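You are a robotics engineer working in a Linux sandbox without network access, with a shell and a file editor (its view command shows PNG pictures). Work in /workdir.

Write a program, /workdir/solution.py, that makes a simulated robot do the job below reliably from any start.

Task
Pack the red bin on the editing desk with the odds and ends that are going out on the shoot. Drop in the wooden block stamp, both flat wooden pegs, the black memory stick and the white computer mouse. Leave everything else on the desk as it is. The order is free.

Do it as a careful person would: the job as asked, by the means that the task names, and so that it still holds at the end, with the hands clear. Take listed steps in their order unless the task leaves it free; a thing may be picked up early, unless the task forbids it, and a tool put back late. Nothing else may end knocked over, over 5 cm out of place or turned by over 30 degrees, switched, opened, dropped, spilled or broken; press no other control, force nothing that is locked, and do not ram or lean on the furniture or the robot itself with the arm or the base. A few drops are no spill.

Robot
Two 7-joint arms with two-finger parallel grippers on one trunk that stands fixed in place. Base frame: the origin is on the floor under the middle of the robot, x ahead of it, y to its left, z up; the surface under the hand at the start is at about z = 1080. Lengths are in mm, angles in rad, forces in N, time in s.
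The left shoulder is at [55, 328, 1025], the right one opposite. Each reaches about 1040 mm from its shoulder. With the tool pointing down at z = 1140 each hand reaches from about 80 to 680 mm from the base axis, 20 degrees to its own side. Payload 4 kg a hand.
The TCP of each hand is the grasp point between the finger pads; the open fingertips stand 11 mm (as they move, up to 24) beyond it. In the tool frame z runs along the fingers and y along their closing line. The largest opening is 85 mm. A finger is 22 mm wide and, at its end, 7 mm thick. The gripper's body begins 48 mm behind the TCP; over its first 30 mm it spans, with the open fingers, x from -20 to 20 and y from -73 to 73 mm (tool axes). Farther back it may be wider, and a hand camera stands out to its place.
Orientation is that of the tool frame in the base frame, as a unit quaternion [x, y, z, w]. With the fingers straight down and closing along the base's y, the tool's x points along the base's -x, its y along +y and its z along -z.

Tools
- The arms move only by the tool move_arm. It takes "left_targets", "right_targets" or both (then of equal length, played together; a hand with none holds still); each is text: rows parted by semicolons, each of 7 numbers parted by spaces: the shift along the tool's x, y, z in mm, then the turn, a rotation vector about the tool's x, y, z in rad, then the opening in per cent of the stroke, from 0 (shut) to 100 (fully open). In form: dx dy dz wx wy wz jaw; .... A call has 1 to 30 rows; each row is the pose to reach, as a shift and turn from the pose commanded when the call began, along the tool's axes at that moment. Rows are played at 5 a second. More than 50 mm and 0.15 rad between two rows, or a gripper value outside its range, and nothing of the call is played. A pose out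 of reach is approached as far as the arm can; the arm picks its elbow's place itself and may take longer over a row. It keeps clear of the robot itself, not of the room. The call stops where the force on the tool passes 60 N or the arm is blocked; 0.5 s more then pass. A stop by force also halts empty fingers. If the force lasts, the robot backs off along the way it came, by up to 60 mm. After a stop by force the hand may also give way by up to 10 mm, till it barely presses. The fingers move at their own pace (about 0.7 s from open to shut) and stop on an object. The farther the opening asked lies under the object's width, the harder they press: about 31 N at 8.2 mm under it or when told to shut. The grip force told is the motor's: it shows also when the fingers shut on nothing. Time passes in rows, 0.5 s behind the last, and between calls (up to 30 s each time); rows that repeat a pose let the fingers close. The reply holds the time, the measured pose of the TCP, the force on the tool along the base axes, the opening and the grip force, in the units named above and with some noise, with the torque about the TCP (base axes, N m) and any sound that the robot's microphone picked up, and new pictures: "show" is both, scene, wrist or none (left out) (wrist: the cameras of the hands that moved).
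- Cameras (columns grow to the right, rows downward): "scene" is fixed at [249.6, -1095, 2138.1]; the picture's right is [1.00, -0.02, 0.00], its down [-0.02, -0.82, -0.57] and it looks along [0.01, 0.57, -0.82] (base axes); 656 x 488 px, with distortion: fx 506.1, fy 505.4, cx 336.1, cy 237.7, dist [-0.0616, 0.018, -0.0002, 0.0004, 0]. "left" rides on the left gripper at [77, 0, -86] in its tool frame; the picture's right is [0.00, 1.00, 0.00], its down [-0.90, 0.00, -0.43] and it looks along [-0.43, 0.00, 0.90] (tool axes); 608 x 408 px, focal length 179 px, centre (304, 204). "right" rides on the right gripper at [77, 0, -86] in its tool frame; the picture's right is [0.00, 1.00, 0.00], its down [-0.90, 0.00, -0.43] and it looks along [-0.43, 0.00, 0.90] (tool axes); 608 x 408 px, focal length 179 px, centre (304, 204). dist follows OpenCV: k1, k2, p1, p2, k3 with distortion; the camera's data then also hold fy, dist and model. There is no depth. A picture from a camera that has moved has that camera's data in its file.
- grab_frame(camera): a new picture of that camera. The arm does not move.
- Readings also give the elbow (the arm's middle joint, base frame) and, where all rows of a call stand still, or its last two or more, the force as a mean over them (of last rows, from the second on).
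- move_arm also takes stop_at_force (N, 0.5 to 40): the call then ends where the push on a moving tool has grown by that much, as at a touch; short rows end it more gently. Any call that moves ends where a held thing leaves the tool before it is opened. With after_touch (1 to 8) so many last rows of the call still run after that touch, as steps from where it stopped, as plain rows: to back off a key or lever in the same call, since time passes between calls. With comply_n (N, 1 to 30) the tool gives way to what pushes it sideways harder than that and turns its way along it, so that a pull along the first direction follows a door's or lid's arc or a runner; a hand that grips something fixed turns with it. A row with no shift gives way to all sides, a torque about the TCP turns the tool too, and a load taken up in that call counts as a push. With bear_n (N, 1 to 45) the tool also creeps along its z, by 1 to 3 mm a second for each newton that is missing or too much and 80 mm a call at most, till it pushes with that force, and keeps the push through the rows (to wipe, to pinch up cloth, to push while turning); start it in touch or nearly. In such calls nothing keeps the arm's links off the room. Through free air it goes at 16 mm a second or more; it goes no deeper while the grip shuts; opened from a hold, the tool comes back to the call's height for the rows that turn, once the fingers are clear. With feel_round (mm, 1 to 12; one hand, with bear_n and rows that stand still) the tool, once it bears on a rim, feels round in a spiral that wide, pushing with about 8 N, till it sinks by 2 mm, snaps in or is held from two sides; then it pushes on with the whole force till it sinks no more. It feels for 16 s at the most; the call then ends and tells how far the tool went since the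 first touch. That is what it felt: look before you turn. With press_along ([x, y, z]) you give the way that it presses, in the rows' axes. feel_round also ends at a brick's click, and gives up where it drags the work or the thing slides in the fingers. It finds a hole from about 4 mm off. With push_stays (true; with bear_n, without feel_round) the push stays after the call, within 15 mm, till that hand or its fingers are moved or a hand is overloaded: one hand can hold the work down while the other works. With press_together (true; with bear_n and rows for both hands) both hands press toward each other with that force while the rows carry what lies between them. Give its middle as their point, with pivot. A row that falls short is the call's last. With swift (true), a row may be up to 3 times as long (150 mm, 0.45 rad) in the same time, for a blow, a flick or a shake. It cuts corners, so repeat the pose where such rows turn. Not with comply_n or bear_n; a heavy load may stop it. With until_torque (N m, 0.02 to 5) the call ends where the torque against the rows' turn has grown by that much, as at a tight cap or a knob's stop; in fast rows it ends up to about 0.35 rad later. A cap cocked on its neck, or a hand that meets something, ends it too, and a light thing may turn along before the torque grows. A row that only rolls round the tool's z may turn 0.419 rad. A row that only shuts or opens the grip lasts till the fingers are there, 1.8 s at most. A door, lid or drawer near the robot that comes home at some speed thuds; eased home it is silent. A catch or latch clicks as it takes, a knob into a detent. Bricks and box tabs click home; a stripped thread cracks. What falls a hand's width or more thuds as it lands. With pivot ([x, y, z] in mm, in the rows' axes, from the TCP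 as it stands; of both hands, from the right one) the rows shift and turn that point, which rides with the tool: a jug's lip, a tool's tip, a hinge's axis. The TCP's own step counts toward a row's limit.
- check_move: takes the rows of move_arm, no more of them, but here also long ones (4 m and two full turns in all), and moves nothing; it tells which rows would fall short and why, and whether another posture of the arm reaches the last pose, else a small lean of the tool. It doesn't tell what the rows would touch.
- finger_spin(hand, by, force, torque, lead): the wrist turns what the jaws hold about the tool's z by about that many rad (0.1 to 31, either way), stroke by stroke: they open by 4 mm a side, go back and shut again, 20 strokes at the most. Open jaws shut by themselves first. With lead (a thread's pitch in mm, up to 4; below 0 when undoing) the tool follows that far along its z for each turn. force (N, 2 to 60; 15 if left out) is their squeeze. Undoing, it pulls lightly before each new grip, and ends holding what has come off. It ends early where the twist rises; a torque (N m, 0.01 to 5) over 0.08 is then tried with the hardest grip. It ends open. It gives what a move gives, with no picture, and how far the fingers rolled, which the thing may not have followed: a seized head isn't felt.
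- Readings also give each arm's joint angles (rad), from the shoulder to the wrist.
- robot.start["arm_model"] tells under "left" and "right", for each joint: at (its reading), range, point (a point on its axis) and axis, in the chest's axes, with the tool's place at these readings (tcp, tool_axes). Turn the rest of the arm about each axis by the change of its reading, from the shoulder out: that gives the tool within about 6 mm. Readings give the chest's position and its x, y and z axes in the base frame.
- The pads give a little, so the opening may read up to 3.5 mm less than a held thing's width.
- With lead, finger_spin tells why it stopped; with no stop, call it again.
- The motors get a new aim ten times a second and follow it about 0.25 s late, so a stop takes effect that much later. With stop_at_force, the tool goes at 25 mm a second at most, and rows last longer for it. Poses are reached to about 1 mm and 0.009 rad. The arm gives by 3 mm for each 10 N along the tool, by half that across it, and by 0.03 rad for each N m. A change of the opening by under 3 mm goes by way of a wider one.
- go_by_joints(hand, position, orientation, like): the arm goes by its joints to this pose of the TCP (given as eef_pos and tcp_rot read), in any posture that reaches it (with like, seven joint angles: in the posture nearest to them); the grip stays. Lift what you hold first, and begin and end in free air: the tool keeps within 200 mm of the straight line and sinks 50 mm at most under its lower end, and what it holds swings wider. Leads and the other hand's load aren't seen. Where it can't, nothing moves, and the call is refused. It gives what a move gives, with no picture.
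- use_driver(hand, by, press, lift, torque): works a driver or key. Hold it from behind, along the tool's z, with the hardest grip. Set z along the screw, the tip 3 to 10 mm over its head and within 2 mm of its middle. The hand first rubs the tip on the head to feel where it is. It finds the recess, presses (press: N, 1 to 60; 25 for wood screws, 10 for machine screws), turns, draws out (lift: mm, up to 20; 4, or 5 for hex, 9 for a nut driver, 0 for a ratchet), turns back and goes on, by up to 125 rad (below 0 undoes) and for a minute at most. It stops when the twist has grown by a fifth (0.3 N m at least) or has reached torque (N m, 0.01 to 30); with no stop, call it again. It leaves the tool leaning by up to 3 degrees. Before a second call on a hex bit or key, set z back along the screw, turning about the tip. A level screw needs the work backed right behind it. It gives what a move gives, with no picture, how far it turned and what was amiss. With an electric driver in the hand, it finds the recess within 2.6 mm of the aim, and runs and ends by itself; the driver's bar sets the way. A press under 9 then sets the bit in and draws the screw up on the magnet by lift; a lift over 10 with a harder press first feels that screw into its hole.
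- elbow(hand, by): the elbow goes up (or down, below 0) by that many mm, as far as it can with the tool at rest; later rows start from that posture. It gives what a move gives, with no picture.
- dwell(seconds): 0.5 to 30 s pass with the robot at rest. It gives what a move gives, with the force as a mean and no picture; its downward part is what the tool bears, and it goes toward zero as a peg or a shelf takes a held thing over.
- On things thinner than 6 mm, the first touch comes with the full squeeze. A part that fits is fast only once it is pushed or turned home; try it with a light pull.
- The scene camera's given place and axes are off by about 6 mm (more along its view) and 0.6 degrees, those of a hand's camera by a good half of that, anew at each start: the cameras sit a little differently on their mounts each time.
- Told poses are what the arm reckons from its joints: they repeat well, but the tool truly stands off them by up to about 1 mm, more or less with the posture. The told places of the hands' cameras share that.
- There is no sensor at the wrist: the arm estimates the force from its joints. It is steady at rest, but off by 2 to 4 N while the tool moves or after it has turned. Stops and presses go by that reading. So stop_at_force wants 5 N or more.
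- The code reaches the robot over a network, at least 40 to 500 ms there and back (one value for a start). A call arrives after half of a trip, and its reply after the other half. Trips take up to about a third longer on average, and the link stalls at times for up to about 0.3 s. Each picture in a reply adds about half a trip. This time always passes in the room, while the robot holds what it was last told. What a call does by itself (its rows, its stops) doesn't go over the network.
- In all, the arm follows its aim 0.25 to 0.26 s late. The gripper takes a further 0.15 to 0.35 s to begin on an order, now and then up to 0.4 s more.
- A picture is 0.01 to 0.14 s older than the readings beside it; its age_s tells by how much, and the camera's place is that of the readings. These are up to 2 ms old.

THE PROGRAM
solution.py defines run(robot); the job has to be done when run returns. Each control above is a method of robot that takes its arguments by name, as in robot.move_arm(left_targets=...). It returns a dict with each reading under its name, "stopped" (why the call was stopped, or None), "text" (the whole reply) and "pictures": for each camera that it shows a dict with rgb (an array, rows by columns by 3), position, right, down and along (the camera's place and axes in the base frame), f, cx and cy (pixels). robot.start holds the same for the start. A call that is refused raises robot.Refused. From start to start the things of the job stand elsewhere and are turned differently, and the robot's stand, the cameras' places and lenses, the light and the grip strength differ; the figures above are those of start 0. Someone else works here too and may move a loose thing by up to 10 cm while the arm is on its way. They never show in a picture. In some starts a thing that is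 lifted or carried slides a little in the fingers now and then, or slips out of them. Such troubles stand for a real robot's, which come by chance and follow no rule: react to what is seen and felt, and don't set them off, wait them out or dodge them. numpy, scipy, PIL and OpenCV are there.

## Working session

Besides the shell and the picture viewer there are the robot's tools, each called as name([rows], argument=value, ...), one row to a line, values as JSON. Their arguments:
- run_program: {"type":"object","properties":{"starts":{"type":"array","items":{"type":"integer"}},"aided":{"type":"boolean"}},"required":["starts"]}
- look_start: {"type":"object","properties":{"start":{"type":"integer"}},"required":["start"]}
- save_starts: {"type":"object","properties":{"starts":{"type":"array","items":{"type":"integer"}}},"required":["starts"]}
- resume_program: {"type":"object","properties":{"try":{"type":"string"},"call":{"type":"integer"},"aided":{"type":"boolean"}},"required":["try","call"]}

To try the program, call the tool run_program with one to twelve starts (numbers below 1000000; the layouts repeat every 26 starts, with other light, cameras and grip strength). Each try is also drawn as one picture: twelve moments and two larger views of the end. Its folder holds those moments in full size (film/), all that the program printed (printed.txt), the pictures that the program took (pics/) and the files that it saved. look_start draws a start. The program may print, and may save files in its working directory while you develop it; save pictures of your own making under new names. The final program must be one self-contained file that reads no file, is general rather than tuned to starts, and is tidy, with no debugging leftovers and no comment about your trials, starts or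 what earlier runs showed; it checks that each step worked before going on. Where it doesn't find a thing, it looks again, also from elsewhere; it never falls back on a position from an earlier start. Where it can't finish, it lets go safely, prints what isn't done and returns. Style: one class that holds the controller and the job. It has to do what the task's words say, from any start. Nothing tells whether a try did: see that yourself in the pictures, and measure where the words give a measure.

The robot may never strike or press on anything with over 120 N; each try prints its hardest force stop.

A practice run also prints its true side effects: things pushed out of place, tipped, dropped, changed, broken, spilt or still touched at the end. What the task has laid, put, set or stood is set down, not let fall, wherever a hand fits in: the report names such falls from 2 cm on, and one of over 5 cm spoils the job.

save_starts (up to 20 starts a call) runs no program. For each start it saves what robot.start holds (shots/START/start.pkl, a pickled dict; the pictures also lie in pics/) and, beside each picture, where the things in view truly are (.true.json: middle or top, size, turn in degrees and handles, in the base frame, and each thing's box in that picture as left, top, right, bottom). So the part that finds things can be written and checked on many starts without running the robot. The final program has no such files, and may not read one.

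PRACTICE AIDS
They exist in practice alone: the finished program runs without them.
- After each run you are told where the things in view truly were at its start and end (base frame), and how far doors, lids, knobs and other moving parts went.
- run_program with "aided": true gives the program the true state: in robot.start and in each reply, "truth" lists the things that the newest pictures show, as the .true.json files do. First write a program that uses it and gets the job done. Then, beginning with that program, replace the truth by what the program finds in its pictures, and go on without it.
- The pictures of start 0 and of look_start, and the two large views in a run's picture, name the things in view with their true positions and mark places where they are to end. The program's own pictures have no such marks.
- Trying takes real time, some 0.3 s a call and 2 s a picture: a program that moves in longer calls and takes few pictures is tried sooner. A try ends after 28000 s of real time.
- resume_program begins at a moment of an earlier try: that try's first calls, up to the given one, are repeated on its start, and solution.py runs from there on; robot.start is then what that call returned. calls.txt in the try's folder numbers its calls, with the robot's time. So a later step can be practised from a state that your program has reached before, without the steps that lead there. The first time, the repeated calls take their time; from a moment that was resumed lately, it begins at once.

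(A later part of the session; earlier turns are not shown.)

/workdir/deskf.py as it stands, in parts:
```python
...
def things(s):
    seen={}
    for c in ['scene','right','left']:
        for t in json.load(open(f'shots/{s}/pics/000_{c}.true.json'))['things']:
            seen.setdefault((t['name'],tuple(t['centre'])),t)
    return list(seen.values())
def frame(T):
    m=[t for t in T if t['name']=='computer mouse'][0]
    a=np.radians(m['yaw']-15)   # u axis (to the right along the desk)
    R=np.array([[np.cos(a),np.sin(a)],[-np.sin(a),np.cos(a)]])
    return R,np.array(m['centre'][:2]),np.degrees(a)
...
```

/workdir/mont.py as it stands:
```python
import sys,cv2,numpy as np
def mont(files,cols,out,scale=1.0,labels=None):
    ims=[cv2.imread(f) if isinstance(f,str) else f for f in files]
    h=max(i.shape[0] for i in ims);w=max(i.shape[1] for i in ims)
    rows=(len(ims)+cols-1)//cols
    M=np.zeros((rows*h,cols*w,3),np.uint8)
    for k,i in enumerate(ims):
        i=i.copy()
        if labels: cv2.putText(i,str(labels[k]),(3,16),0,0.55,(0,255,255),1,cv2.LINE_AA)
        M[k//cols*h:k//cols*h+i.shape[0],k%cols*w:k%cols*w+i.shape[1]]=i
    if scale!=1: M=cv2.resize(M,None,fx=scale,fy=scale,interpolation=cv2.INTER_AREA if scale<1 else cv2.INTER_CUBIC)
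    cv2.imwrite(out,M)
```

View /workdir/v/a.png

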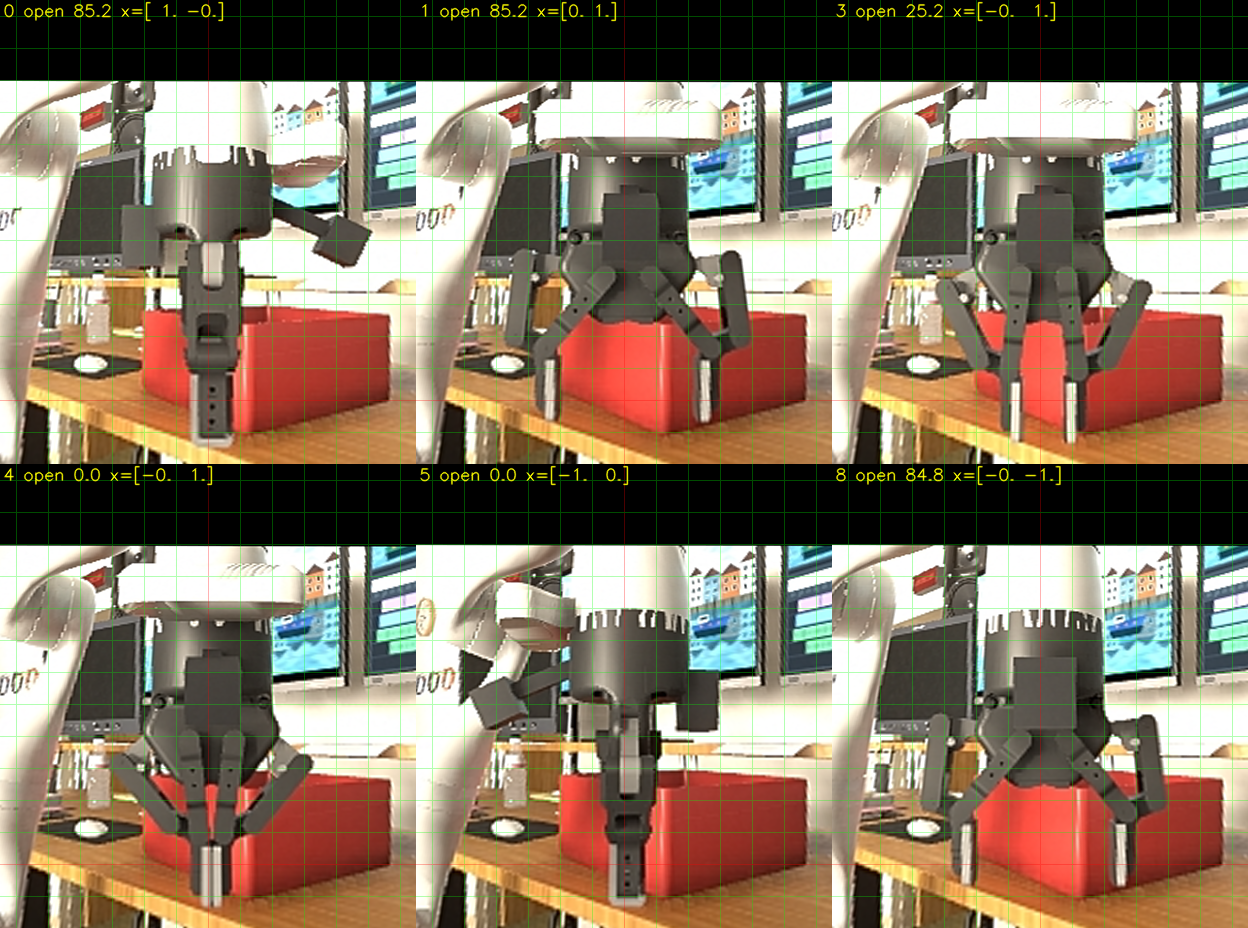

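```bash
cd /workdir
cat > dev/p0_head.py <<'E'
"""Packs the stamp, both pegs, the black memory stick and the mouse into the red bin.

Lengths are in mm and places in the base frame. A hand pose is six numbers: the TCP,
the lean of the tool from straight down (a level rotation vector) and its spin.
"""
from types import SimpleNamespace as Record

import cv2
import numpy as np
from scipy import ndimage, optimize
from scipy.spatial.transform import Rotation

DESK = 1080.0
BIN_HALF, BIN_HEIGHT, BIN_WALL, BIN_CORNER = 150.0, 140.0, 6.0, 12.0
UPPER_ARM, FOREARM, HAND = 421.0, 314.5, 309.5
STROKE = 85.0
UP = np.array([0.0, 0.0, 1.0])


class BinPacker:
    """The controller of one arm, its sight and the job."""

    def __init__(self, robot):
        self.robot = robot
        self.state = robot.start
        self.random = np.random.default_rng(0)
        self.bin = None
        self.views = []

E
cat > dev/p1_geom.py <<'E'
    # ------------------------------------------------------------------ geometry

    @staticmethod
    def unit(vectors):
        return vectors / np.maximum(np.linalg.norm(vectors, axis=-1, keepdims=True), 1e-9)

    @staticmethod
    def flat_axes(yaw):
        """Rows: the level direction of this yaw, and the one to its left."""
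        return np.array([[np.cos(yaw), np.sin(yaw)], [-np.sin(yaw), np.cos(yaw)]])

    @staticmethod
    def at_height(places, height):
        places = np.asarray(places, float)
        return np.concatenate([places, np.broadcast_to(height, places.shape[:-1])[..., None]], -1)

    @staticmethod
    def tool_axes(poses):
        """The tool's axes (columns) at these poses."""
        flat = poses.reshape(-1, 6)
        lean = Rotation.from_rotvec(flat[:, 3:6] * [1, 1, 0])
        spin = Rotation.from_rotvec(flat[:, 3:6] * [0, 0, 1])
        return ((lean * spin).as_matrix() * [1, -1, -1]).reshape(poses.shape[:-1] + (3, 3))

    @staticmethod
    def tip_length(opening):
        """How far the fingertips stand beyond the TCP."""
        return np.interp(opening, [0, 26, 43, 60, 85], [24.0, 23.5, 22.0, 18.5, 11.0])

    def finger_balls(self, opening):
        """Balls (x, y, z, radius in tool axes) that cover the fingers; the pads come first."""
        tip, half, part = self.tip_length(opening), opening / 2, opening / STROKE
        pads = [(x, half + 4, tip - back, 4.0) for back in (4, 13) for x in (-7, 0, 7)]
        pads += [(x, half + 6, tip - back, 6.5) for back in (23, 34) for x in (-5, 5)]
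        outer = np.linspace((half + 22, tip - 47), (55 + 8 * part, -63 - 24 * part), 5)
        inner = np.linspace((half + 6, tip - 45), (13, -76), 4)
        links = [(x, y, z, 9.5) for y, z in outer for x in (-6, 6)]
        links += [(x, y, z, 8.5) for y, z in inner for x in (-11, 0, 11)]
        one = np.array(pads + links)
        return np.stack([one, one * [1, -1, 1, 1]], 1).reshape(-1, 4)

    def hand_balls(self, opening):
        """Balls that cover the fingers, the gripper's body, the cameras and the wrist."""
        body = [(0, 0, -68, 22), (0, -20, -80, 23), (0, 20, -80, 23)]
        body += [(0, 0, -back, 40) for back in range(115, 290, 28)] + [(0, 0, -HAND, 56)]
        body += [(-42, y, z, 15) for y in (-6, 6) for z in (-95, -112)]
        body += [(82, 0, -99, 22), (52, 0, -112, 12)] + [(60, y, -157, 26) for y in (-24, 0, 24)]
        return np.vstack([self.finger_balls(opening), body])

E
cat > dev/p2_cam.py <<'E'
    # ------------------------------------------------------------------ pictures

    def make_view(self, picture, opening=None):
        """A picture with its camera model; `opening` marks a hand camera and masks the fingers."""
        rgb = np.ascontiguousarray(picture["rgb"]).astype(np.float32)
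        view = Record(rgb=rgb, eye=np.array(picture["position"], float), on_hand=opening is not None,
                      axes=np.array([picture[k] for k in ("right", "down", "along")], float),
                      focal=np.array([picture["f"], picture.get("fy", picture["f"])], float),
                      centre=np.array([picture["cx"], picture["cy"]], float) - 0.5,
                      dist=np.array(picture.get("dist", np.zeros(5)), float))
        clear = np.ones(rgb.shape[:2], np.uint8)
        if view.on_hand:
            mount = np.array([[0, 1, 0], [-0.903, 0, -0.43], [-0.43, 0, 0.903]])
            for *middle, radius in np.vstack([self.finger_balls(opening), (0, 0, -68, 22)]):
                seen = mount @ (np.array(middle) - [77, 0, -86])
                pixel = view.centre + view.focal * seen[:2] / seen[2]
                size = view.focal[0] * (radius + 4) * np.linalg.norm(seen) / seen[2] ** 2
                cv2.circle(clear, tuple(int(v) for v in pixel), int(size), 0, -1)
        view.clear = clear > 0
        red, green, blue = np.moveaxis(cv2.GaussianBlur(rgb, (0, 0), 0.8) + 4, -1, 0)
        view.tone = np.log(np.stack([red / green, green / blue, red + green + blue], -1))
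        view.red = (red - green > 0.36 * red) & (green - blue < 0.3 * (red - green)) & view.clear
        return view

    @staticmethod
    def project(view, points):
        """Pixels of points in the base frame; far outside for points that the camera can't see."""
        seen = (points - view.eye) @ view.axes.T
        ideal = seen[..., :2] / np.maximum(seen[..., 2:], 1e-3)
        square = np.minimum((ideal ** 2).sum(-1, keepdims=True), 2.0)
        pixels = ideal * (1 + view.dist[0] * square + view.dist[1] * square ** 2) * view.focal
        return np.where(seen[..., 2:] > 1, np.clip(pixels + view.centre, -9, 9999), -9)

    @staticmethod
    def back_project(view, pixels, height):
        """Where the rays through these pixels meet the level plane at this height."""
        bent = ideal = (np.asarray(pixels, float) - view.centre) / view.focal
        for _ in range(3):
            square = (ideal ** 2).sum(-1, keepdims=True)
            ideal = bent / (1 + view.dist[0] * square + view.dist[1] * square ** 2)
        rays = ideal @ view.axes[:2] + view.axes[2]
        slope = rays[..., :2] / np.minimum(rays[..., 2:], -1e-3)
        return view.eye[:2] + slope * (np.asarray(height, float)[..., None] - view.eye[2])

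    def sample(self, view, image, points):
        """The image's values at the pixels of these points, 0 outside the picture."""
        pixels = self.project(view, points).astype(np.float32)
        count = pixels.size // 2
        table = np.resize(pixels, (-(-count // 1024), 1024, 2))
        values = cv2.remap(np.asarray(image, np.float32), table, None, cv2.INTER_LINEAR)
        return values.reshape((-1,) + image.shape[2:])[:count].reshape(points.shape[:-1] + image.shape[2:])

    # ------------------------------------------------------------------ the bin and the desk

    def bin_outline(self, places, pose):
        """Level distance of places from the bin's outer wall, below 0 inside."""
        beyond = np.abs((places - pose[:2]) @ self.flat_axes(pose[2]).T) - (BIN_HALF - BIN_CORNER)
        outside = np.linalg.norm(np.maximum(beyond, 0), axis=-1)
        return outside + np.minimum(beyond.max(-1), 0) - BIN_CORNER

    def fit_bin(self, views):
        """The pose (x, y, yaw) whose box best explains the outline of the red area, or None."""
        rays, middles = [], []
        heights = DESK + np.linspace(3, BIN_HEIGHT, 15)
        for view in views:
            mask = cv2.morphologyEx(view.red.astype(np.uint8), cv2.MORPH_OPEN, np.ones((3, 3)))
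            count, labels, stats, _ = cv2.connectedComponentsWithStats(mask)
            if count < 2 or stats[1:, 4].max() < 1500:
                continue
            parts = np.flatnonzero(stats[:, 4] > 0.15 * stats[1:, 4].max())[1:]
            mask = ndimage.binary_fill_holes(np.isin(labels, parts))
            rim = mask & ~ndimage.binary_erosion(mask) & ndimage.binary_erosion(view.clear, iterations=3)
            pixels = np.argwhere(rim)[:, ::-1]
            rays.append(self.back_project(view, pixels[::1 + len(pixels) // 200, None], heights))
            inner = self.back_project(view, np.argwhere(mask)[::50, ::-1], DESK + BIN_HEIGHT / 2)
            middles.append(np.median(inner, 0))
        if sum(len(part) for part in rays) < 40:
            return None
        rays = np.concatenate(rays)

        def misses(pose):
            return self.bin_outline(rays, pose).min(1)

        def cost(pose, scale):
            miss = misses(pose) / scale
            return np.mean(np.where(miss > 0, np.log1p(miss ** 2), miss ** 2 / (1 + miss ** 2)))

        guesses = [(*np.median(middles, 0), yaw) for yaw in (0, 0.5, 1.0)]
        fits = []
        for pose in guesses + ([] if self.bin is None else [self.bin]):
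            for scale in (30, 8, 2.5):
                corners = np.vstack([np.zeros(3), np.diag([1, 1, 0.006])]) * scale + pose
                found = optimize.minimize(cost, pose, (scale,), "Nelder-Mead",
                                          options=dict(initial_simplex=corners, xatol=0.1, fatol=1e-4))
                pose = found.x
            fits.append((found.fun, tuple(pose)))
        pose = np.array(min(fits)[1])
        return pose if np.mean(np.abs(misses(pose)) < 6) > 0.4 else None

    def mark_wood(self, view):
        """Marks the pixels of the desk's colour, which is read off the desk round the bin."""
        places = self.bin[:2] + np.mgrid[-520:520:8, -520:520:8].reshape(2, -1).T
        ground = self.at_height(places, DESK)
        tone = self.sample(view, view.tone, ground)[self.sample(view, view.clear & ~view.red, ground) > 0.99]
        warm = tone[(tone[:, 0] > 0.15) & (tone[:, 0] < 0.7) & (tone[:, 1] > 0.4)]
        view.wood = np.zeros_like(view.clear)
        if len(warm) > 50:
            off = view.tone - np.median(warm, 0)
            view.wood = ((np.abs(off[..., 0] - 0.3 * off[..., 1]) < 0.12) & (off[..., 1] > -0.32)
                         & (off[..., 1] < 0.45) & (off[..., 2] > -0.9) & view.clear)

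    def find_desk_edge(self, views):
        """Sets the desk's axes (along it, into it) and its origin on the front edge before the bin."""
        toward = np.arctan2(*(self.bin[:2] - self.shoulder[:2])[::-1])
        places = self.bin[:2] + np.mgrid[-700:700:4, -700:700:4].reshape(2, -1).T
        ground = self.at_height(places, DESK)
        wood = sum(self.sample(view, view.wood, ground) for view in views)
        seen = sum(self.sample(view, view.clear & ~view.red, ground) for view in views)
        places, share = places[seen > 0.5] - self.bin[:2], wood[seen > 0.5] / seen[seen > 0.5]
        lines = []
        for yaw in toward + np.radians(np.arange(-70, 70, 0.5)):
            depth = places @ self.flat_axes(yaw)[0]
            rows = np.histogram(depth, np.arange(-480, -40, 4), weights=share - 0.5)[0]
            step = np.convolve(rows, [1] * 10 + [-1] * 10, "valid")
            lines.append((step.max(), yaw, 4 * step.argmax() - 440))
        _, self.facing, offset = max(lines)
        self.desk_axes = self.flat_axes(self.facing - np.pi / 2)
        self.desk_origin = self.bin[:2] + offset * self.desk_axes[1]

    def on_desk(self, places):
        return (places[..., :2] - self.desk_origin) @ self.desk_axes.T

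    def from_desk(self, places):
        return np.asarray(places, float) @ self.desk_axes + self.desk_origin

E
cat > mk.sh <<'E'
#!/bin/sh
cd /workdir; cat dev/p[0-9]*.py > sol.py; cat sol.py $1 > solution.py
E
chmod +x mk.sh; ./mk.sh; cat > t_bin.py <<'E'
import pickle,numpy as np,time,types,cv2
from sol import *
from deskf import *
from mont import mont
ims=[]
for s in range(26):
    st=pickle.load(open(f'shots/{s}/start.pkl','rb'));T=things(s);R,o,a=frame(T)
    b=[t for t in T if t['name']=='outgoing bin'][0]
    P=BinPacker(types.SimpleNamespace(start=st));t=time.time()
    v=P.make_view(st['pictures']['scene']);P.bin=P.fit_bin([v])
    if P.bin is None: print(s,'none');continue
    h='left' if P.bin[1]>0 else 'right';P.shoulder=np.array([60,330*np.sign(P.bin[1]),1025])
    w=P.make_view(st['pictures'][h],85)
    P.mark_wood(v);P.find_desk_edge([v])
    print(s,(P.bin[:2]-b['centre'][:2]).round(),round((np.degrees(P.bin[2])-b['yaw']+45)%90-45,1),'edge',round((np.degrees(P.facing)-90-a+180)%360-180,1),(R@(P.desk_origin-o))[1].round(),'%.1fs'%(time.time()-t))
    if s in(2,8,13,16,23):
        im=v.rgb[...,::-1].astype(np.uint8).copy();im[v.wood]=im[v.wood]//2+np.uint8([0,100,0]);im[v.red]=(255,0,255);ims.append(im)
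im=w.rgb[...,::-1].astype(np.uint8).copy();im[~w.clear]=im[~w.clear]//2+np.uint8([0,100,0]);ims.append(im)
mont(ims,3,'v/a.png',.65)
E
python3 t_bin.py
```

```text
0 [-4.  7.] -0.1 edge -1.4 -155.0 0.7s
1 [ -7. -11.] 0.1 edge -1.9 -135.0 0.9s
2 [-3. -3.] -0.1 edge -1.9 -152.0 0.7s
3 [-16.   3.] -4.1 edge -1.8 -138.0 0.7s
4 [ -3. -14.] 0.8 edge -1.0 -159.0 0.8s
5 [1. 3.] 0.5 edge -1.3 -146.0 0.6s
6 [-9. 14.] 0.7 edge -0.9 -156.0 0.6s
7 [14. -0.] 0.3 edge -1.5 -149.0 0.8s
8 [-3.  1.] -0.0 edge -2.0 -144.0 0.7s
9 [1. 9.] -0.0 edge -1.8 -143.0 0.7s
10 [-15. -13.] 0.5 edge -1.6 -142.0 0.7s
11 [ 2. -3.] 0.4 edge -26.6 -189.0 0.8s
12 [14. 10.] 0.8 edge -1.6 -141.0 0.8s
13 [5. 2.] -1.2 edge -1.9 -139.0 0.8s
14 [ 0. -5.] 0.9 edge -1.8 -136.0 0.7s
15 [-7.  7.] 0.6 edge -6.2 -106.0 0.7s
16 [5. 6.] -0.8 edge -2.9 -136.0 0.7s
17 [ 7. -6.] 0.5 edge -1.3 -132.0 0.6s
18 [5. 5.] -0.3 edge -1.9 -144.0 0.7s
19 none
20 [-4. -6.] 0.3 edge -1.6 -138.0 0.6s
21 [  4. -14.] -1.4 edge -2.2 -140.0 0.6s
22 [15.  5.] 0.0 edge -1.8 -137.0 0.7s
23 [-16.  -2.] 0.2 edge -1.9 -155.0 0.6s
24 [9. 1.] -0.3 edge -1.8 -136.0 0.6s
25 [-10.  -4.] 0.3 edge -5.4 -110.0 0.7s
```

View /workdir/v/a.png

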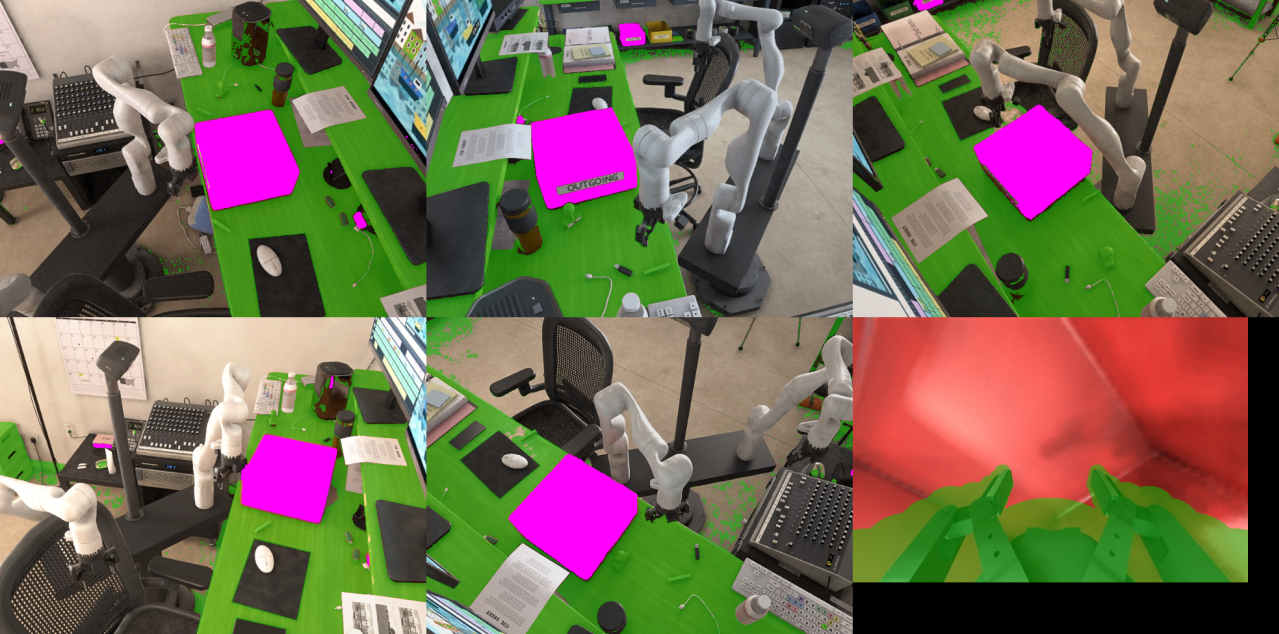

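```bash
cd /workdir; python3 - <<'E'
s=open('dev/p2_cam.py').read()
s=s.replace("""            rows = np.histogram(depth, np.arange(-480, -40, 4), weights=share - 0.5)[0]
            step = np.convolve(rows, [1] * 10 + [-1] * 10, "valid")
            lines.append((step.max(), yaw, 4 * step.argmax() - 440))""","""            rows = np.histogram(depth, np.arange(-560, 0, 4), weights=share - 0.3)[0]
            step = np.convolve(rows, [1] * 25 + [-1] * 25, "valid")
            lines.append((step.max(), yaw, 4 * step.argmax() - 460))""")
s=s.replace("< 6) > 0.4 else None","< 6) > 0.25 else None")
open('dev/p2_cam.py','w').write(s)
s=open('dev/p0_head.py').read()
s=s.replace("""        self.views = []
""","""        self.desk_axes = None
        self.clutter = None
        self.things = []
        self.opening = STROKE
        self.load = np.zeros((0, 4))
""")
open('dev/p0_head.py','w').write(s)
E
cat > dev/p4_plan.py <<'E'
    # ------------------------------------------------------------------ room and reach

    def arm_shape(self, poses, axes):
        """The elbow, the wrist and how far (mm) each pose lies beyond the arm's easy range."""
        wrist = poses[..., :3] - HAND * axes[..., 2]
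        span = np.linalg.norm(wrist - self.shoulder, axis=-1, keepdims=True)
        line = (wrist - self.shoulder) / span
        foot = np.minimum((UPPER_ARM ** 2 + span ** 2 - FOREARM ** 2) / (2 * span), UPPER_ARM)
        rise = self.unit(UP - line[..., 2:] * line)
        elbow = self.shoulder + foot * line + np.sqrt(UPPER_ARM ** 2 - foot ** 2) * rise
        forearm = self.unit(wrist - elbow)
        bend = np.arccos(np.clip((forearm * axes[..., 2]).sum(-1), -1, 1))
        hinge = np.cross(forearm, axes[..., 2])
        roll = np.arctan2(-(hinge * axes[..., 0]).sum(-1), -(hinge * axes[..., 1]).sum(-1))
        rough = poses[..., 5] - self.bearing(wrist)
        roll = rough + self.wrap(-roll - rough)
        beyond = [span[..., 0] - 712, 300 * (bend - 1.93), 300 * (0.45 - bend), 200 * (np.abs(roll) - 2.75),
                  170 - np.linalg.norm((wrist - self.shoulder)[..., :2], axis=-1)]
        return elbow, wrist, np.maximum(beyond, 0).sum(0)

    @staticmethod
    def wrap(angle):
        return (angle + np.pi) % (2 * np.pi) - np.pi

    def bearing(self, points):
        """The yaw of points as seen from the shoulder, with no jump on the desk's side."""
        away = points[..., :2] - self.shoulder[:2]
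        return self.ahead + self.wrap(np.arctan2(away[..., 1], away[..., 0]) - self.ahead)

    def box_distance(self, points, thing):
        """Distance of points from the box round a thing, below 0 inside."""
        level = np.abs((points[..., :2] - thing.place) @ self.flat_axes(thing.yaw).T) - thing.size[:2] / 2
        a, b, c = level[..., 0], level[..., 1], points[..., 2] - thing.foot - thing.size[2]
        outside = np.sqrt(np.maximum(a, 0) ** 2 + np.maximum(b, 0) ** 2 + np.maximum(c, 0) ** 2)
        return outside + np.minimum(np.maximum(np.maximum(a, b), c), 0)

    def room_distance(self, points, without=None):
        """Distance of points from the bin's walls, the clutter, the shelf and the things."""
        wall = np.abs(self.bin_outline(points[..., :2], self.bin) + BIN_WALL / 2) - BIN_WALL / 2
        above = points[..., 2] - DESK - BIN_HEIGHT
        distance = np.where(above > 0, np.hypot(np.maximum(wall, 0), above), wall)
        if self.clutter is not None:
            distance = np.minimum(distance, self.clutter_distance(points))
        for thing in self.things:
            if thing is not without:
                distance = np.minimum(distance, self.box_distance(points, thing))
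        return distance

    def body_points(self, poses, balls):
        """The middles and radii of the balls of hand and arm, and the excess over the arm's range."""
        axes = self.tool_axes(poses)
        elbow, wrist, beyond = self.arm_shape(poses, axes)
        hand = poses[..., None, :3] + balls[:, :3] @ np.swapaxes(axes, -1, -2)
        arm = [self.shoulder + share * (elbow - self.shoulder) for share in (0.45, 0.6, 0.75, 0.88, 1.0)]
        arm += [elbow + share * (wrist - elbow) for share in (0.25, 0.5, 0.75)]
        points = np.concatenate([hand, np.stack(arm, -2)], -2)
        return points, np.concatenate([balls[:, 3], np.full(len(arm), 56.0)]), beyond

    def clearance(self, poses, balls, without=None):
        """Each ball's gap to the room and to the desk top, and the excess over the arm's range."""
        points, radii, beyond = self.body_points(poses, balls)
        return self.room_distance(points, without) - radii, points[..., 2] - DESK - radii, beyond

    def easy_pose(self, point, roll=0.0, lean=0.0):
        """The pose at this point that leans out as little as the arm allows, and by `lean` at least."""
        bearing = self.bearing(np.asarray(point))
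        poses = np.array([[*point, angle * np.sin(bearing), -angle * np.cos(bearing), bearing + roll]
                          for angle in np.arange(lean, 1.2, 0.02)])
        return poses[np.argmin(self.arm_shape(poses, self.tool_axes(poses))[2])]

    # ------------------------------------------------------------------ paths

    def plan_path(self, start, goal, margin=28.0):
        """Waypoints from start to goal that keep their distance, and the least gap on the way."""
        balls = np.vstack([self.hand_balls(self.opening), self.load])
        scale = np.array([1, 1, 1, 200, 200, 80.0])
        hang = (balls[:, 2] + balls[:, 3]).max()
        top = DESK + BIN_HEIGHT + hang + margin
        steps = np.linspace(0, 5, 41)[1:-1]
        blend = np.stack([np.interp(steps, np.arange(6), row) for row in np.eye(6)], 1)

        def trouble(poses):
            room, desk, beyond = self.clearance(poses, balls)
            cost = np.maximum(margin - room.min(-1), 0) ** 2 + np.maximum(margin - desk.min(-1), 0) ** 2
            cost += 8 * np.maximum(8 - room.min(-1), 0) ** 2 + 10 * beyond ** 2
            if len(self.load):
                cost += 0.2 * np.maximum(70 - self.on_desk(poses)[..., 1], 0) ** 2
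            return cost

        def cost(flat):
            knots = np.vstack([start * scale, flat.reshape(4, 6), goal * scale])
            probes = (blend @ knots + 0.5 * np.vstack([np.zeros(6), np.eye(6)])[:, None]) / scale
            troubles = trouble(probes)
            legs = np.diff(knots, axis=0)
            slope = blend.T[1:-1] @ ((troubles[1:] - troubles[0]).T / 0.5) - 0.02 * np.diff(legs, axis=0)
            return troubles[0].sum() + 0.01 * (legs ** 2).sum(), slope.ravel()

        def raised(pose):
            roll = pose[5] - self.bearing(pose)
            return self.easy_pose([*pose[:2], max(pose[2], top)], roll)

        seeds = [np.linspace(start, goal, 6)[1:-1], np.linspace(raised(start), raised(goal), 4)]
        plans = [optimize.minimize(cost, (seed * scale).ravel(), jac=True, method="L-BFGS-B",
                                   options=dict(maxfun=70, ftol=1e-4)) for seed in seeds]
        best = min(plans, key=lambda plan: plan.fun)
        knots = np.vstack([start, best.x.reshape(4, 6) / scale, goal])
        return knots[1:], self.clearance(blend @ knots, balls)[0].min()

E
cat > dev/p5_move.py <<'E'
    # ------------------------------------------------------------------ the arm

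    def choose_arm(self, hand):
        self.hand = hand
        joints = self.robot.start["arm_model"][hand]
        self.shoulder = np.array(self.robot.start["chest position"]) + [*joints["point"][0][:2], 0]
        self.roll_sign = np.sign(joints["axis"][6][2])
        self.ahead = np.arctan2(*((self.pose_point() if self.bin is None else self.bin) - self.shoulder)[1::-1])

    def read(self, name):
        return self.state[f"{self.hand}_{name}"]

    def pose_point(self):
        return np.array(self.read("eef_pos"), float)

    def pose(self):
        """The measured pose, its spin counted on as the last joint has it."""
        axes = Rotation.from_quat(self.read("tcp_rot")).as_matrix()
        lean = self.unit(np.cross(-UP, axes[:, 2])) * np.arccos(np.clip(-axes[2, 2], -1, 1))
        side = Rotation.from_rotvec(-lean).apply(axes[:, 0])
        rough = self.bearing(self.pose_point() - HAND * axes[:, 2]) + self.roll_sign * self.read("joint angles")[6]
        return np.array([*self.pose_point(), *lean[:2], rough + self.wrap(np.arctan2(side[1], side[0]) - rough)])

    def follow(self, waypoints, step=30.0, **options):
        """Moves through the waypoints; tells whether it went on to the end unhindered."""
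        poses = [self.pose()]
        for goal in waypoints:
            change = goal - poses[-1]
            count = max(np.linalg.norm(change[:3]) / step, np.linalg.norm(change[3:]) / 0.1, 1)
            poses.extend(np.linspace(poses[-1], goal, int(np.ceil(count)) + 1)[1:])
        poses = np.array(poses[1:] + poses[-1:])
        for part in np.array_split(poses, -(-len(poses) // 24)):
            here = self.pose()
            back = self.tool_axes(here).T
            rows = np.column_stack([(part[:, :3] - here[:3]) @ back.T,
                                    Rotation.from_matrix(back @ self.tool_axes(part)).as_rotvec(),
                                    np.full(len(part), 100 * self.opening / STROKE)])
            text = ";".join(" ".join(f"{value:.4f}" for value in row) for row in rows)
            self.state = self.robot.move_arm(**{f"{self.hand}_targets": text}, show="none", **options)
            miss = self.pose() - part[-1]
            if self.state["stopped"] or np.linalg.norm(miss[:3]) > 12 or np.linalg.norm(miss[3:]) > 0.045:
                return False
        return True

    def travel(self, goal, margin=28.0):
        """Goes to a pose round whatever is known to stand in the way; tells whether it got there."""
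        waypoints, gap = self.plan_path(self.pose(), goal, margin)
        done = self.follow(waypoints)
        self.trace("travel", goal, gap, done)
        return done

    def look(self, camera=None):
        """A new view from the hand's camera, or from the named one."""
        camera = camera or self.hand
        picture = self.robot.grab_frame(camera=camera)["pictures"][camera]
        view = self.make_view(picture, None if camera == "scene" else self.read("opening"))
        if self.bin is not None:
            self.mark_wood(view)
        return view

    def trace(self, *words):
        pass

E
cat > dev/p6_job.py <<'E'
    # ------------------------------------------------------------------ the job

    def rise(self):
        """Lifts the hand straight up, over the low things that may stand beside it."""
        here = self.pose()
        return self.follow([self.easy_pose(here[:3] + 55 * UP, here[5] - self.bearing(here))], step=15)

    def find_bin(self):
        """Finds the bin and the desk, and takes up the arm that is nearer to them."""
        self.bin = self.fit_bin([self.make_view(self.robot.start["pictures"]["scene"])])
        self.choose_arm("left" if self.bin[1] > 0 else "right")
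        self.rise()
        outlook = self.shoulder[:2] + 340 * self.flat_axes(self.ahead)[0]
        self.travel(self.easy_pose([*outlook, DESK + 230]), margin=45)
        views = [self.look(), self.look("scene")]
        self.bin = self.fit_bin(views[:1])
        self.find_desk_edge(views)
        return views

    def survey(self, stations):
        """Looks down from each station (along the desk from the bin, into it, height, roll)."""
        views = []
        for along, deep, height, roll in stations:
            away = self.from_desk([along, deep]) - self.shoulder[:2]
            away *= min(1.0, 640 / np.linalg.norm(away))
            if self.travel(self.easy_pose([*(self.shoulder[:2] + away), DESK + height], roll, lean=0.35)):
                views.append(self.look())
        return views

E
cat > dev/d1.py <<'E'

def run(robot):
    import pickle, time
    log=[];truth={}
    g=robot.grab_frame
    class W:
        start=robot.start
        def __getattr__(s,n): return getattr(robot,n)
        def grab_frame(s,camera):
            r=g(camera=camera); log.append(dict(camera=camera,picture=r['pictures'][camera],truth=r.get('truth'),state={k:v for k,v in P.state.items() if k not in('pictures','truth','arm_model')})); return r
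    P=BinPacker(W()); out=[]
    def tr(w,goal,gap,done):
        p=P.pose();e=P.arm_shape(p,P.tool_axes(p))[0]
        out.append(f"{w} {goal.round(2)} gap {gap:.0f} {done} miss {np.abs(p-goal).round(2)} elbow off {np.linalg.norm(e-P.read('elbow')):.0f} {P.read('joint angles')} {P.state['stopped']}")
        if not done or gap<15: print(out[-1])
    P.trace=tr
    P.find_bin()
    P.survey([(400,70,220,0),(230,90,220,0),(210,230,230,0),(0,170,230,0),(-210,200,240,0),(-350,190,240,0),(-450,70,230,0),(-240,50,220,0)])
    P.look('scene')
    pickle.dump(dict(start=robot.start,log=log,out=out),open('log.pkl','wb'))
E
./mk.sh dev/d1.py; python3 t_bin.py | awk '$1==11||$1==19||$1==15||$1==25||$1==3'; cat > t_plan.py <<'E'
import pickle,numpy as np,time,types
from sol import *
np.set_printoptions(suppress=True,linewidth=150)
for s in (0,2,4,9,13,21,24):
    st=pickle.load(open(f'shots/{s}/start.pkl','rb'))
    P=BinPacker(types.SimpleNamespace(start=st));P.bin=P.fit_bin([P.make_view(st['pictures']['scene'])])
    P.choose_arm('left' if P.bin[1]>0 else 'right');here=P.pose()
    ax=P.tool_axes(here);el,w,b=P.arm_shape(here,ax)
    up=P.easy_pose(here[:3]+55*UP,here[5]-P.bearing(here))
    goal=P.easy_pose([*(P.shoulder[:2]+340*P.flat_axes(P.ahead)[0]),DESK+230]);t=time.time()
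    k,gap=P.plan_path(up,goal,45)
    print(s,here.round(2),P.read('joint angles')[6],round(here[5]-P.bearing(here),2),b.round(),'gap0',P.clearance(here,P.hand_balls(85))[0].min().round(),'gap',gap.round(),round(time.time()-t,1),P.arm_shape(k,P.tool_axes(k))[2].round())
print(k.round(2))
# check of the roll formula on a measured pose
L=pickle.load(open('runs/004_start0/log.pkl','rb'));P.bin=np.array([447,-544,0.]);P.choose_arm('right')
for l in L[1:6]:
    P.state=l;p=P.pose();ax=P.tool_axes(p);el,w,b=P.arm_shape(p,ax);h=np.cross(P.unit(w-el),ax[:,2])
    print(l['right_joint angles'][5:],-np.arctan2(-h@ax[:,0],-h@ax[:,1]).round(2),(p[5]-P.bearing(w)).round(2))
E
python3 t_plan.py
```

```text
3 [-16.   3.] -4.1 edge -2.3 -138.0 0.8s
11 [ 2. -3.] 0.4 edge -14.6 -277.0 0.7s
15 [-7.  7.] 0.6 edge 23.3 -327.0 0.7s
19 [19. -9.] 0.0 edge -1.9 -145.0 0.8s
25 [-10.  -4.] 0.3 edge -6.4 -118.0 0.7s
0 [ 485.   -226.8  1128.6     0.      0.      3.14] 2.721 2.9 31.0 gap0 64.0 gap 44.0 0.2 [0. 0. 0. 0. 0.]
2 [ 363.    258.   1129.9     0.     -0.     -3.14] 2.913 -2.91 32.0 gap0 18.0 gap 36.0 0.2 [0. 0. 0. 0. 0.]
4 [  72.5   673.9  1129.7     0.     -0.      3.14] -1.583 1.61 0.0 gap0 205.0 gap 45.0 0.1 [0. 0. 0. 0. 0.]
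9 [ 472.8  -485.7  1129.      0.     -0.     -3.14] -2.567 -2.77 5.0 gap0 45.0 gap 40.0 0.2 [0. 0. 0. 0. 0.]
13 [ 616.8   193.1  1129.4     0.     -0.     -3.14] -0.154 -2.9 30.0 gap0 26.0 gap 44.0 0.4 [1. 0. 0. 0. 0.]
21 [ 211.8  -780.3  1129.1     0.     -0.     -3.14] -1.716 -1.9 0.0 gap0 -2.0 gap 27.0 0.4 [0. 0. 0. 0. 0.]
24 [ 499.1   335.7  1129.5     0.     -0.     -3.14] 2.608 -3.15 81.0 gap0 8.0 gap 21.0 0.5 [0. 0. 0. 0. 0.]
[[ 384.11  382.37 1351.22    0.02   -0.33    0.17]
 [ 402.79  379.93 1317.61    0.01   -0.33   -0.22]
 [ 408.13  380.74 1301.78    0.02   -0.25   -0.3 ]
 [ 406.82  381.56 1297.98    0.03   -0.2    -0.19]
 [ 395.1   387.42 1310.      0.04   -0.22    0.17]]
[2.023, 2.733] 2.9 2.9
[1.874, -0.003] -0.0 -0.0
[1.888, -0.075] 0.0 0.0
[1.56, -0.14] -0.01 -0.01
[1.658, -0.101] 0.0 0.0
```

```bash
cd /workdir; python3 - <<'E'
import pickle,numpy as np
from deskf import *
seen=set()
for s in range(26):
    st=pickle.load(open(f'shots/{s}/start.pkl','rb'));T=things(s);R,o,a=frame(T)
    h='left' if a>-90 else 'right'
    k=(h,tuple(np.round(st[h+'_joint angles'],1)))
    if k not in seen: print(s,h,st[h+'_eef_pos'],st[h+'_joint angles'],st[h+'_elbow'],np.sign(st['arm_model'][h]['axis'][6][2]))
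    seen.add(k)
E
sed -i 's/if s in(2,8,13,16,23)/if s in(11,15,25)/; s/^im=w.rgb.*//' t_bin.py; python3 t_bin.py >/dev/null
```

```text
0 right [485.0, -226.8, 1128.6] [-0.169, 0.361, -0.632, 1.22, 0.211, 1.627, 2.721] [201.9, -361.0, 1420.1] 1.0
1 right [485.6, -227.6, 1129.6] [-0.394, 0.489, -1.115, 1.21, 0.438, 1.689, 2.525] [234.0, -411.9, 1399.0] 1.0
2 left [363.0, 258.0, 1129.9] [0.213, -0.005, -0.016, 1.597, 0.0, 1.552, 2.913] [58.9, 336.0, 1446.0] -1.0
3 left [168.1, 662.8, 1129.5] [-1.328, 0.086, -0.075, 1.501, 0.007, 1.553, -1.888] [62.9, 365.9, 1444.2] -1.0
4 left [72.5, 673.9, 1129.7] [-1.318, 0.066, 0.241, 1.524, -0.016, 1.553, -1.583] [61.9, 360.0, 1444.9] -1.0
5 right [168.2, -662.1, 1129.0] [-1.124, 0.08, 0.152, 1.508, -0.012, 1.555, -1.868] [70.0, -364.1, 1444.0] 1.0
7 right [167.8, -662.6, 1129.4] [-1.323, 0.086, -0.068, 1.501, 0.005, 1.553, -1.887] [64.0, -366.1, 1444.1] 1.0
8 left [163.5, 655.7, 1129.8] [-1.791, 0.094, -0.583, 1.508, 0.052, 1.553, -1.934] [46.2, 363.9, 1444.0] -1.0
9 right [472.8, -485.7, 1129.0] [0.101, 0.34, 0.712, 1.246, -0.222, 1.632, -2.567] [204.1, -322.0, 1420.0] 1.0
10 right [167.7, -662.5, 1129.3] [-1.147, 0.08, 0.127, 1.506, -0.01, 1.555, -1.868] [68.9, -364.1, 1444.1] 1.0
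11 left [172.1, 661.5, 1129.5] [-0.988, 0.079, 0.291, 1.51, -0.023, 1.555, -1.864] [75.0, 361.7, 1444.1] -1.0
12 right [373.8, -335.4, 1129.2] [1.965, -0.649, 1.112, 1.618, 0.592, 1.801, 2.344] [163.9, -557.1, 1363.1] 1.0
13 left [616.8, 193.1, 1129.4] [0.335, 0.709, 0.323, 0.567, 2.923, -1.885, -0.154] [322.0, 244.8, 1342.9] -1.0
15 right [498.8, -335.6, 1129.6] [0.614, 0.391, 1.009, 1.257, -0.33, 1.663, -2.817] [200.0, -241.0, 1411.9] 1.0
16 left [363.7, 257.8, 1129.3] [1.948, -0.354, 1.281, 1.625, 0.34, 1.62, 2.475] [121.2, 456.9, 1421.2] -1.0
17 right [168.0, -662.5, 1129.3] [-1.257, 0.084, 0.005, 1.504, -0.002, 1.555, -1.88] [66.1, -364.9, 1444.0] 1.0
21 right [211.8, -780.3, 1129.1] [-0.92, 0.417, 0.569, 1.11, -0.222, 1.674, -1.716] [160.0, -471.9, 1407.8] 1.0
22 right [485.4, -226.5, 1129.1] [0.033, 0.316, -0.304, 1.227, 0.093, 1.611, 2.824] [188.9, -330.9, 1424.8] 1.0
23 right [485.2, -226.5, 1129.1] [-0.038, 0.328, -0.415, 1.225, 0.131, 1.614, 2.791] [193.0, -341.1, 1423.9] 1.0
24 left [499.1, 335.7, 1129.5] [2.339, -0.63, 1.632, 1.26, 0.646, 1.784, 2.608] [236.9, 496.1, 1368.0] -1.0
25 left [472.3, 485.5, 1129.7] [0.133, 0.347, 0.766, 1.244, -0.239, 1.639, -2.555] [207.0, 318.0, 1419.0] -1.0
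```

View /workdir/v/a.png

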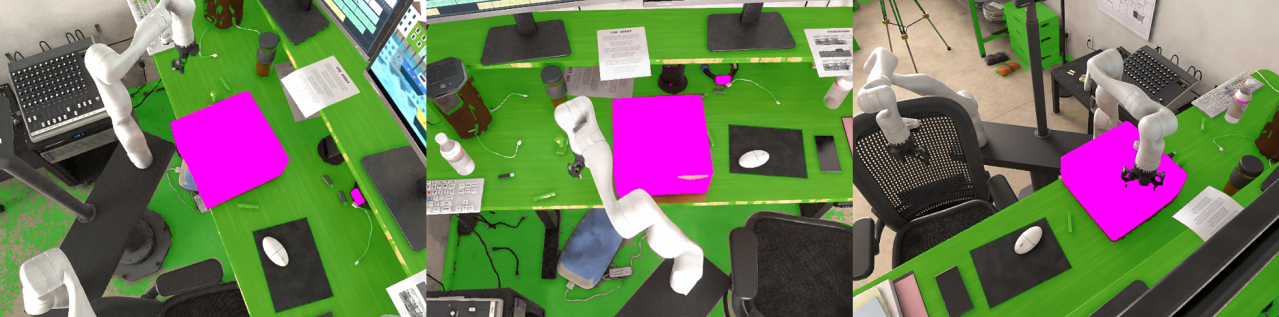

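```bash
cd /workdir; python3 - <<'E'
s=open('dev/p2_cam.py').read()
s=s.replace("""            off = view.tone - np.median(warm, 0)
            view.wood = ((np.abs(off[..., 0] - 0.3 * off[..., 1]) < 0.12) & (off[..., 1] > -0.32)
""","""            usual = np.median(warm[warm[:, 1] >= np.percentile(warm[:, 1], 30)], 0)
            off = view.tone - usual
            view.wood = ((np.abs(off[..., 0] - 0.3 * off[..., 1]) < 0.12) & (off[..., 1] > -0.3 * usual[1])
""")
s=s.replace("""np.arange(-560, 0, 4), weights=share - 0.3)[0]
            step = np.convolve(rows, [1] * 25 + [-1] * 25, "valid")
            lines.append((step.max(), yaw, 4 * step.argmax() - 460))""","""np.arange(-480, -40, 4), weights=share - 0.5)[0]
            step = np.convolve(rows, [1] * 8 + [-1] * 8, "valid")
            lines.append((step.max(), yaw, 4 * step.argmax() - 448))""")
open('dev/p2_cam.py','w').write(s)
s=open('dev/p5_move.py').read()
s=s.replace("""        rough = self.bearing(self.pose_point() - HAND * axes[:, 2]) + self.roll_sign * self.read("joint angles")[6]
""","""        joints = self.read("joint angles")
        roll = joints[6] if joints[5] > 0 else self.wrap(joints[6] + np.pi)
        rough = self.bearing(self.pose_point() - HAND * axes[:, 2]) + self.roll_sign * roll
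""")
s=s.replace("""    def look(self""","""    def settle_posture(self, pose):
        \"\"\"Goes by the joints to a high pose, into the plain posture with the elbow up.\"\"\"
        like = [self.roll_sign * self.bearing(pose), 0.0, 0.0, 1.0, 0.0, 1.8, 0.0]
        turn = Rotation.from_matrix(self.tool_axes(pose)).as_quat()
        try:
            self.state = self.robot.go_by_joints(hand=self.hand, position=pose[:3].tolist(),
                                                 orientation=turn.tolist(), like=[float(q) for q in like])
        except self.robot.Refused as e:
            print(e)

    def look(self""")
open('dev/p5_move.py','w').write(s)
s=open('dev/p6_job.py').read()
s=s.replace("""        outlook = self.shoulder[:2] + 340 * self.flat_axes(self.ahead)[0]
        self.travel(self.easy_pose([*outlook, DESK + 230]), margin=45)
""","""        outlook = [*(self.shoulder[:2] + 340 * self.flat_axes(self.ahead)[0]), DESK + 260]
        roll = np.clip(self.pose()[5] - self.bearing(self.pose()), -2.5, 2.5)
        self.travel(self.easy_pose(outlook, roll), margin=45)
        self.settle_posture(self.easy_pose(outlook, lean=0.35))
        self.trace("settle", self.easy_pose(outlook, lean=0.35), 99, True)
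""")
open('dev/p6_job.py','w').write(s)
E
./mk.sh dev/d1.py; python3 t_bin.py | awk '{printf "%s:%s,%s  ", $1,$(NF-2),$(NF-1)}'
```

```text
0:-1.4,-151.0  1:-1.9,-127.0  2:-1.9,-144.0  3:-1.8,-130.0  4:0.0,-155.0  5:-1.3,-142.0  6:-0.9,-156.0  7:-1.5,-145.0  8:-1.5,-136.0  9:-1.3,-143.0  10:-1.6,-138.0  11:-1.6,-141.0  12:-1.6,-133.0  13:-1.9,-131.0  14:-1.3,-132.0  15:-0.7,-155.0  16:-2.9,-132.0  17:-1.3,-128.0  18:-1.9,-136.0  19:-1.4,-145.0  20:-1.1,-134.0  21:-2.7,-136.0  22:-1.3,-133.0  23:-2.4,-151.0  24:-1.3,-128.0  25:-1.4,-142.0  
```

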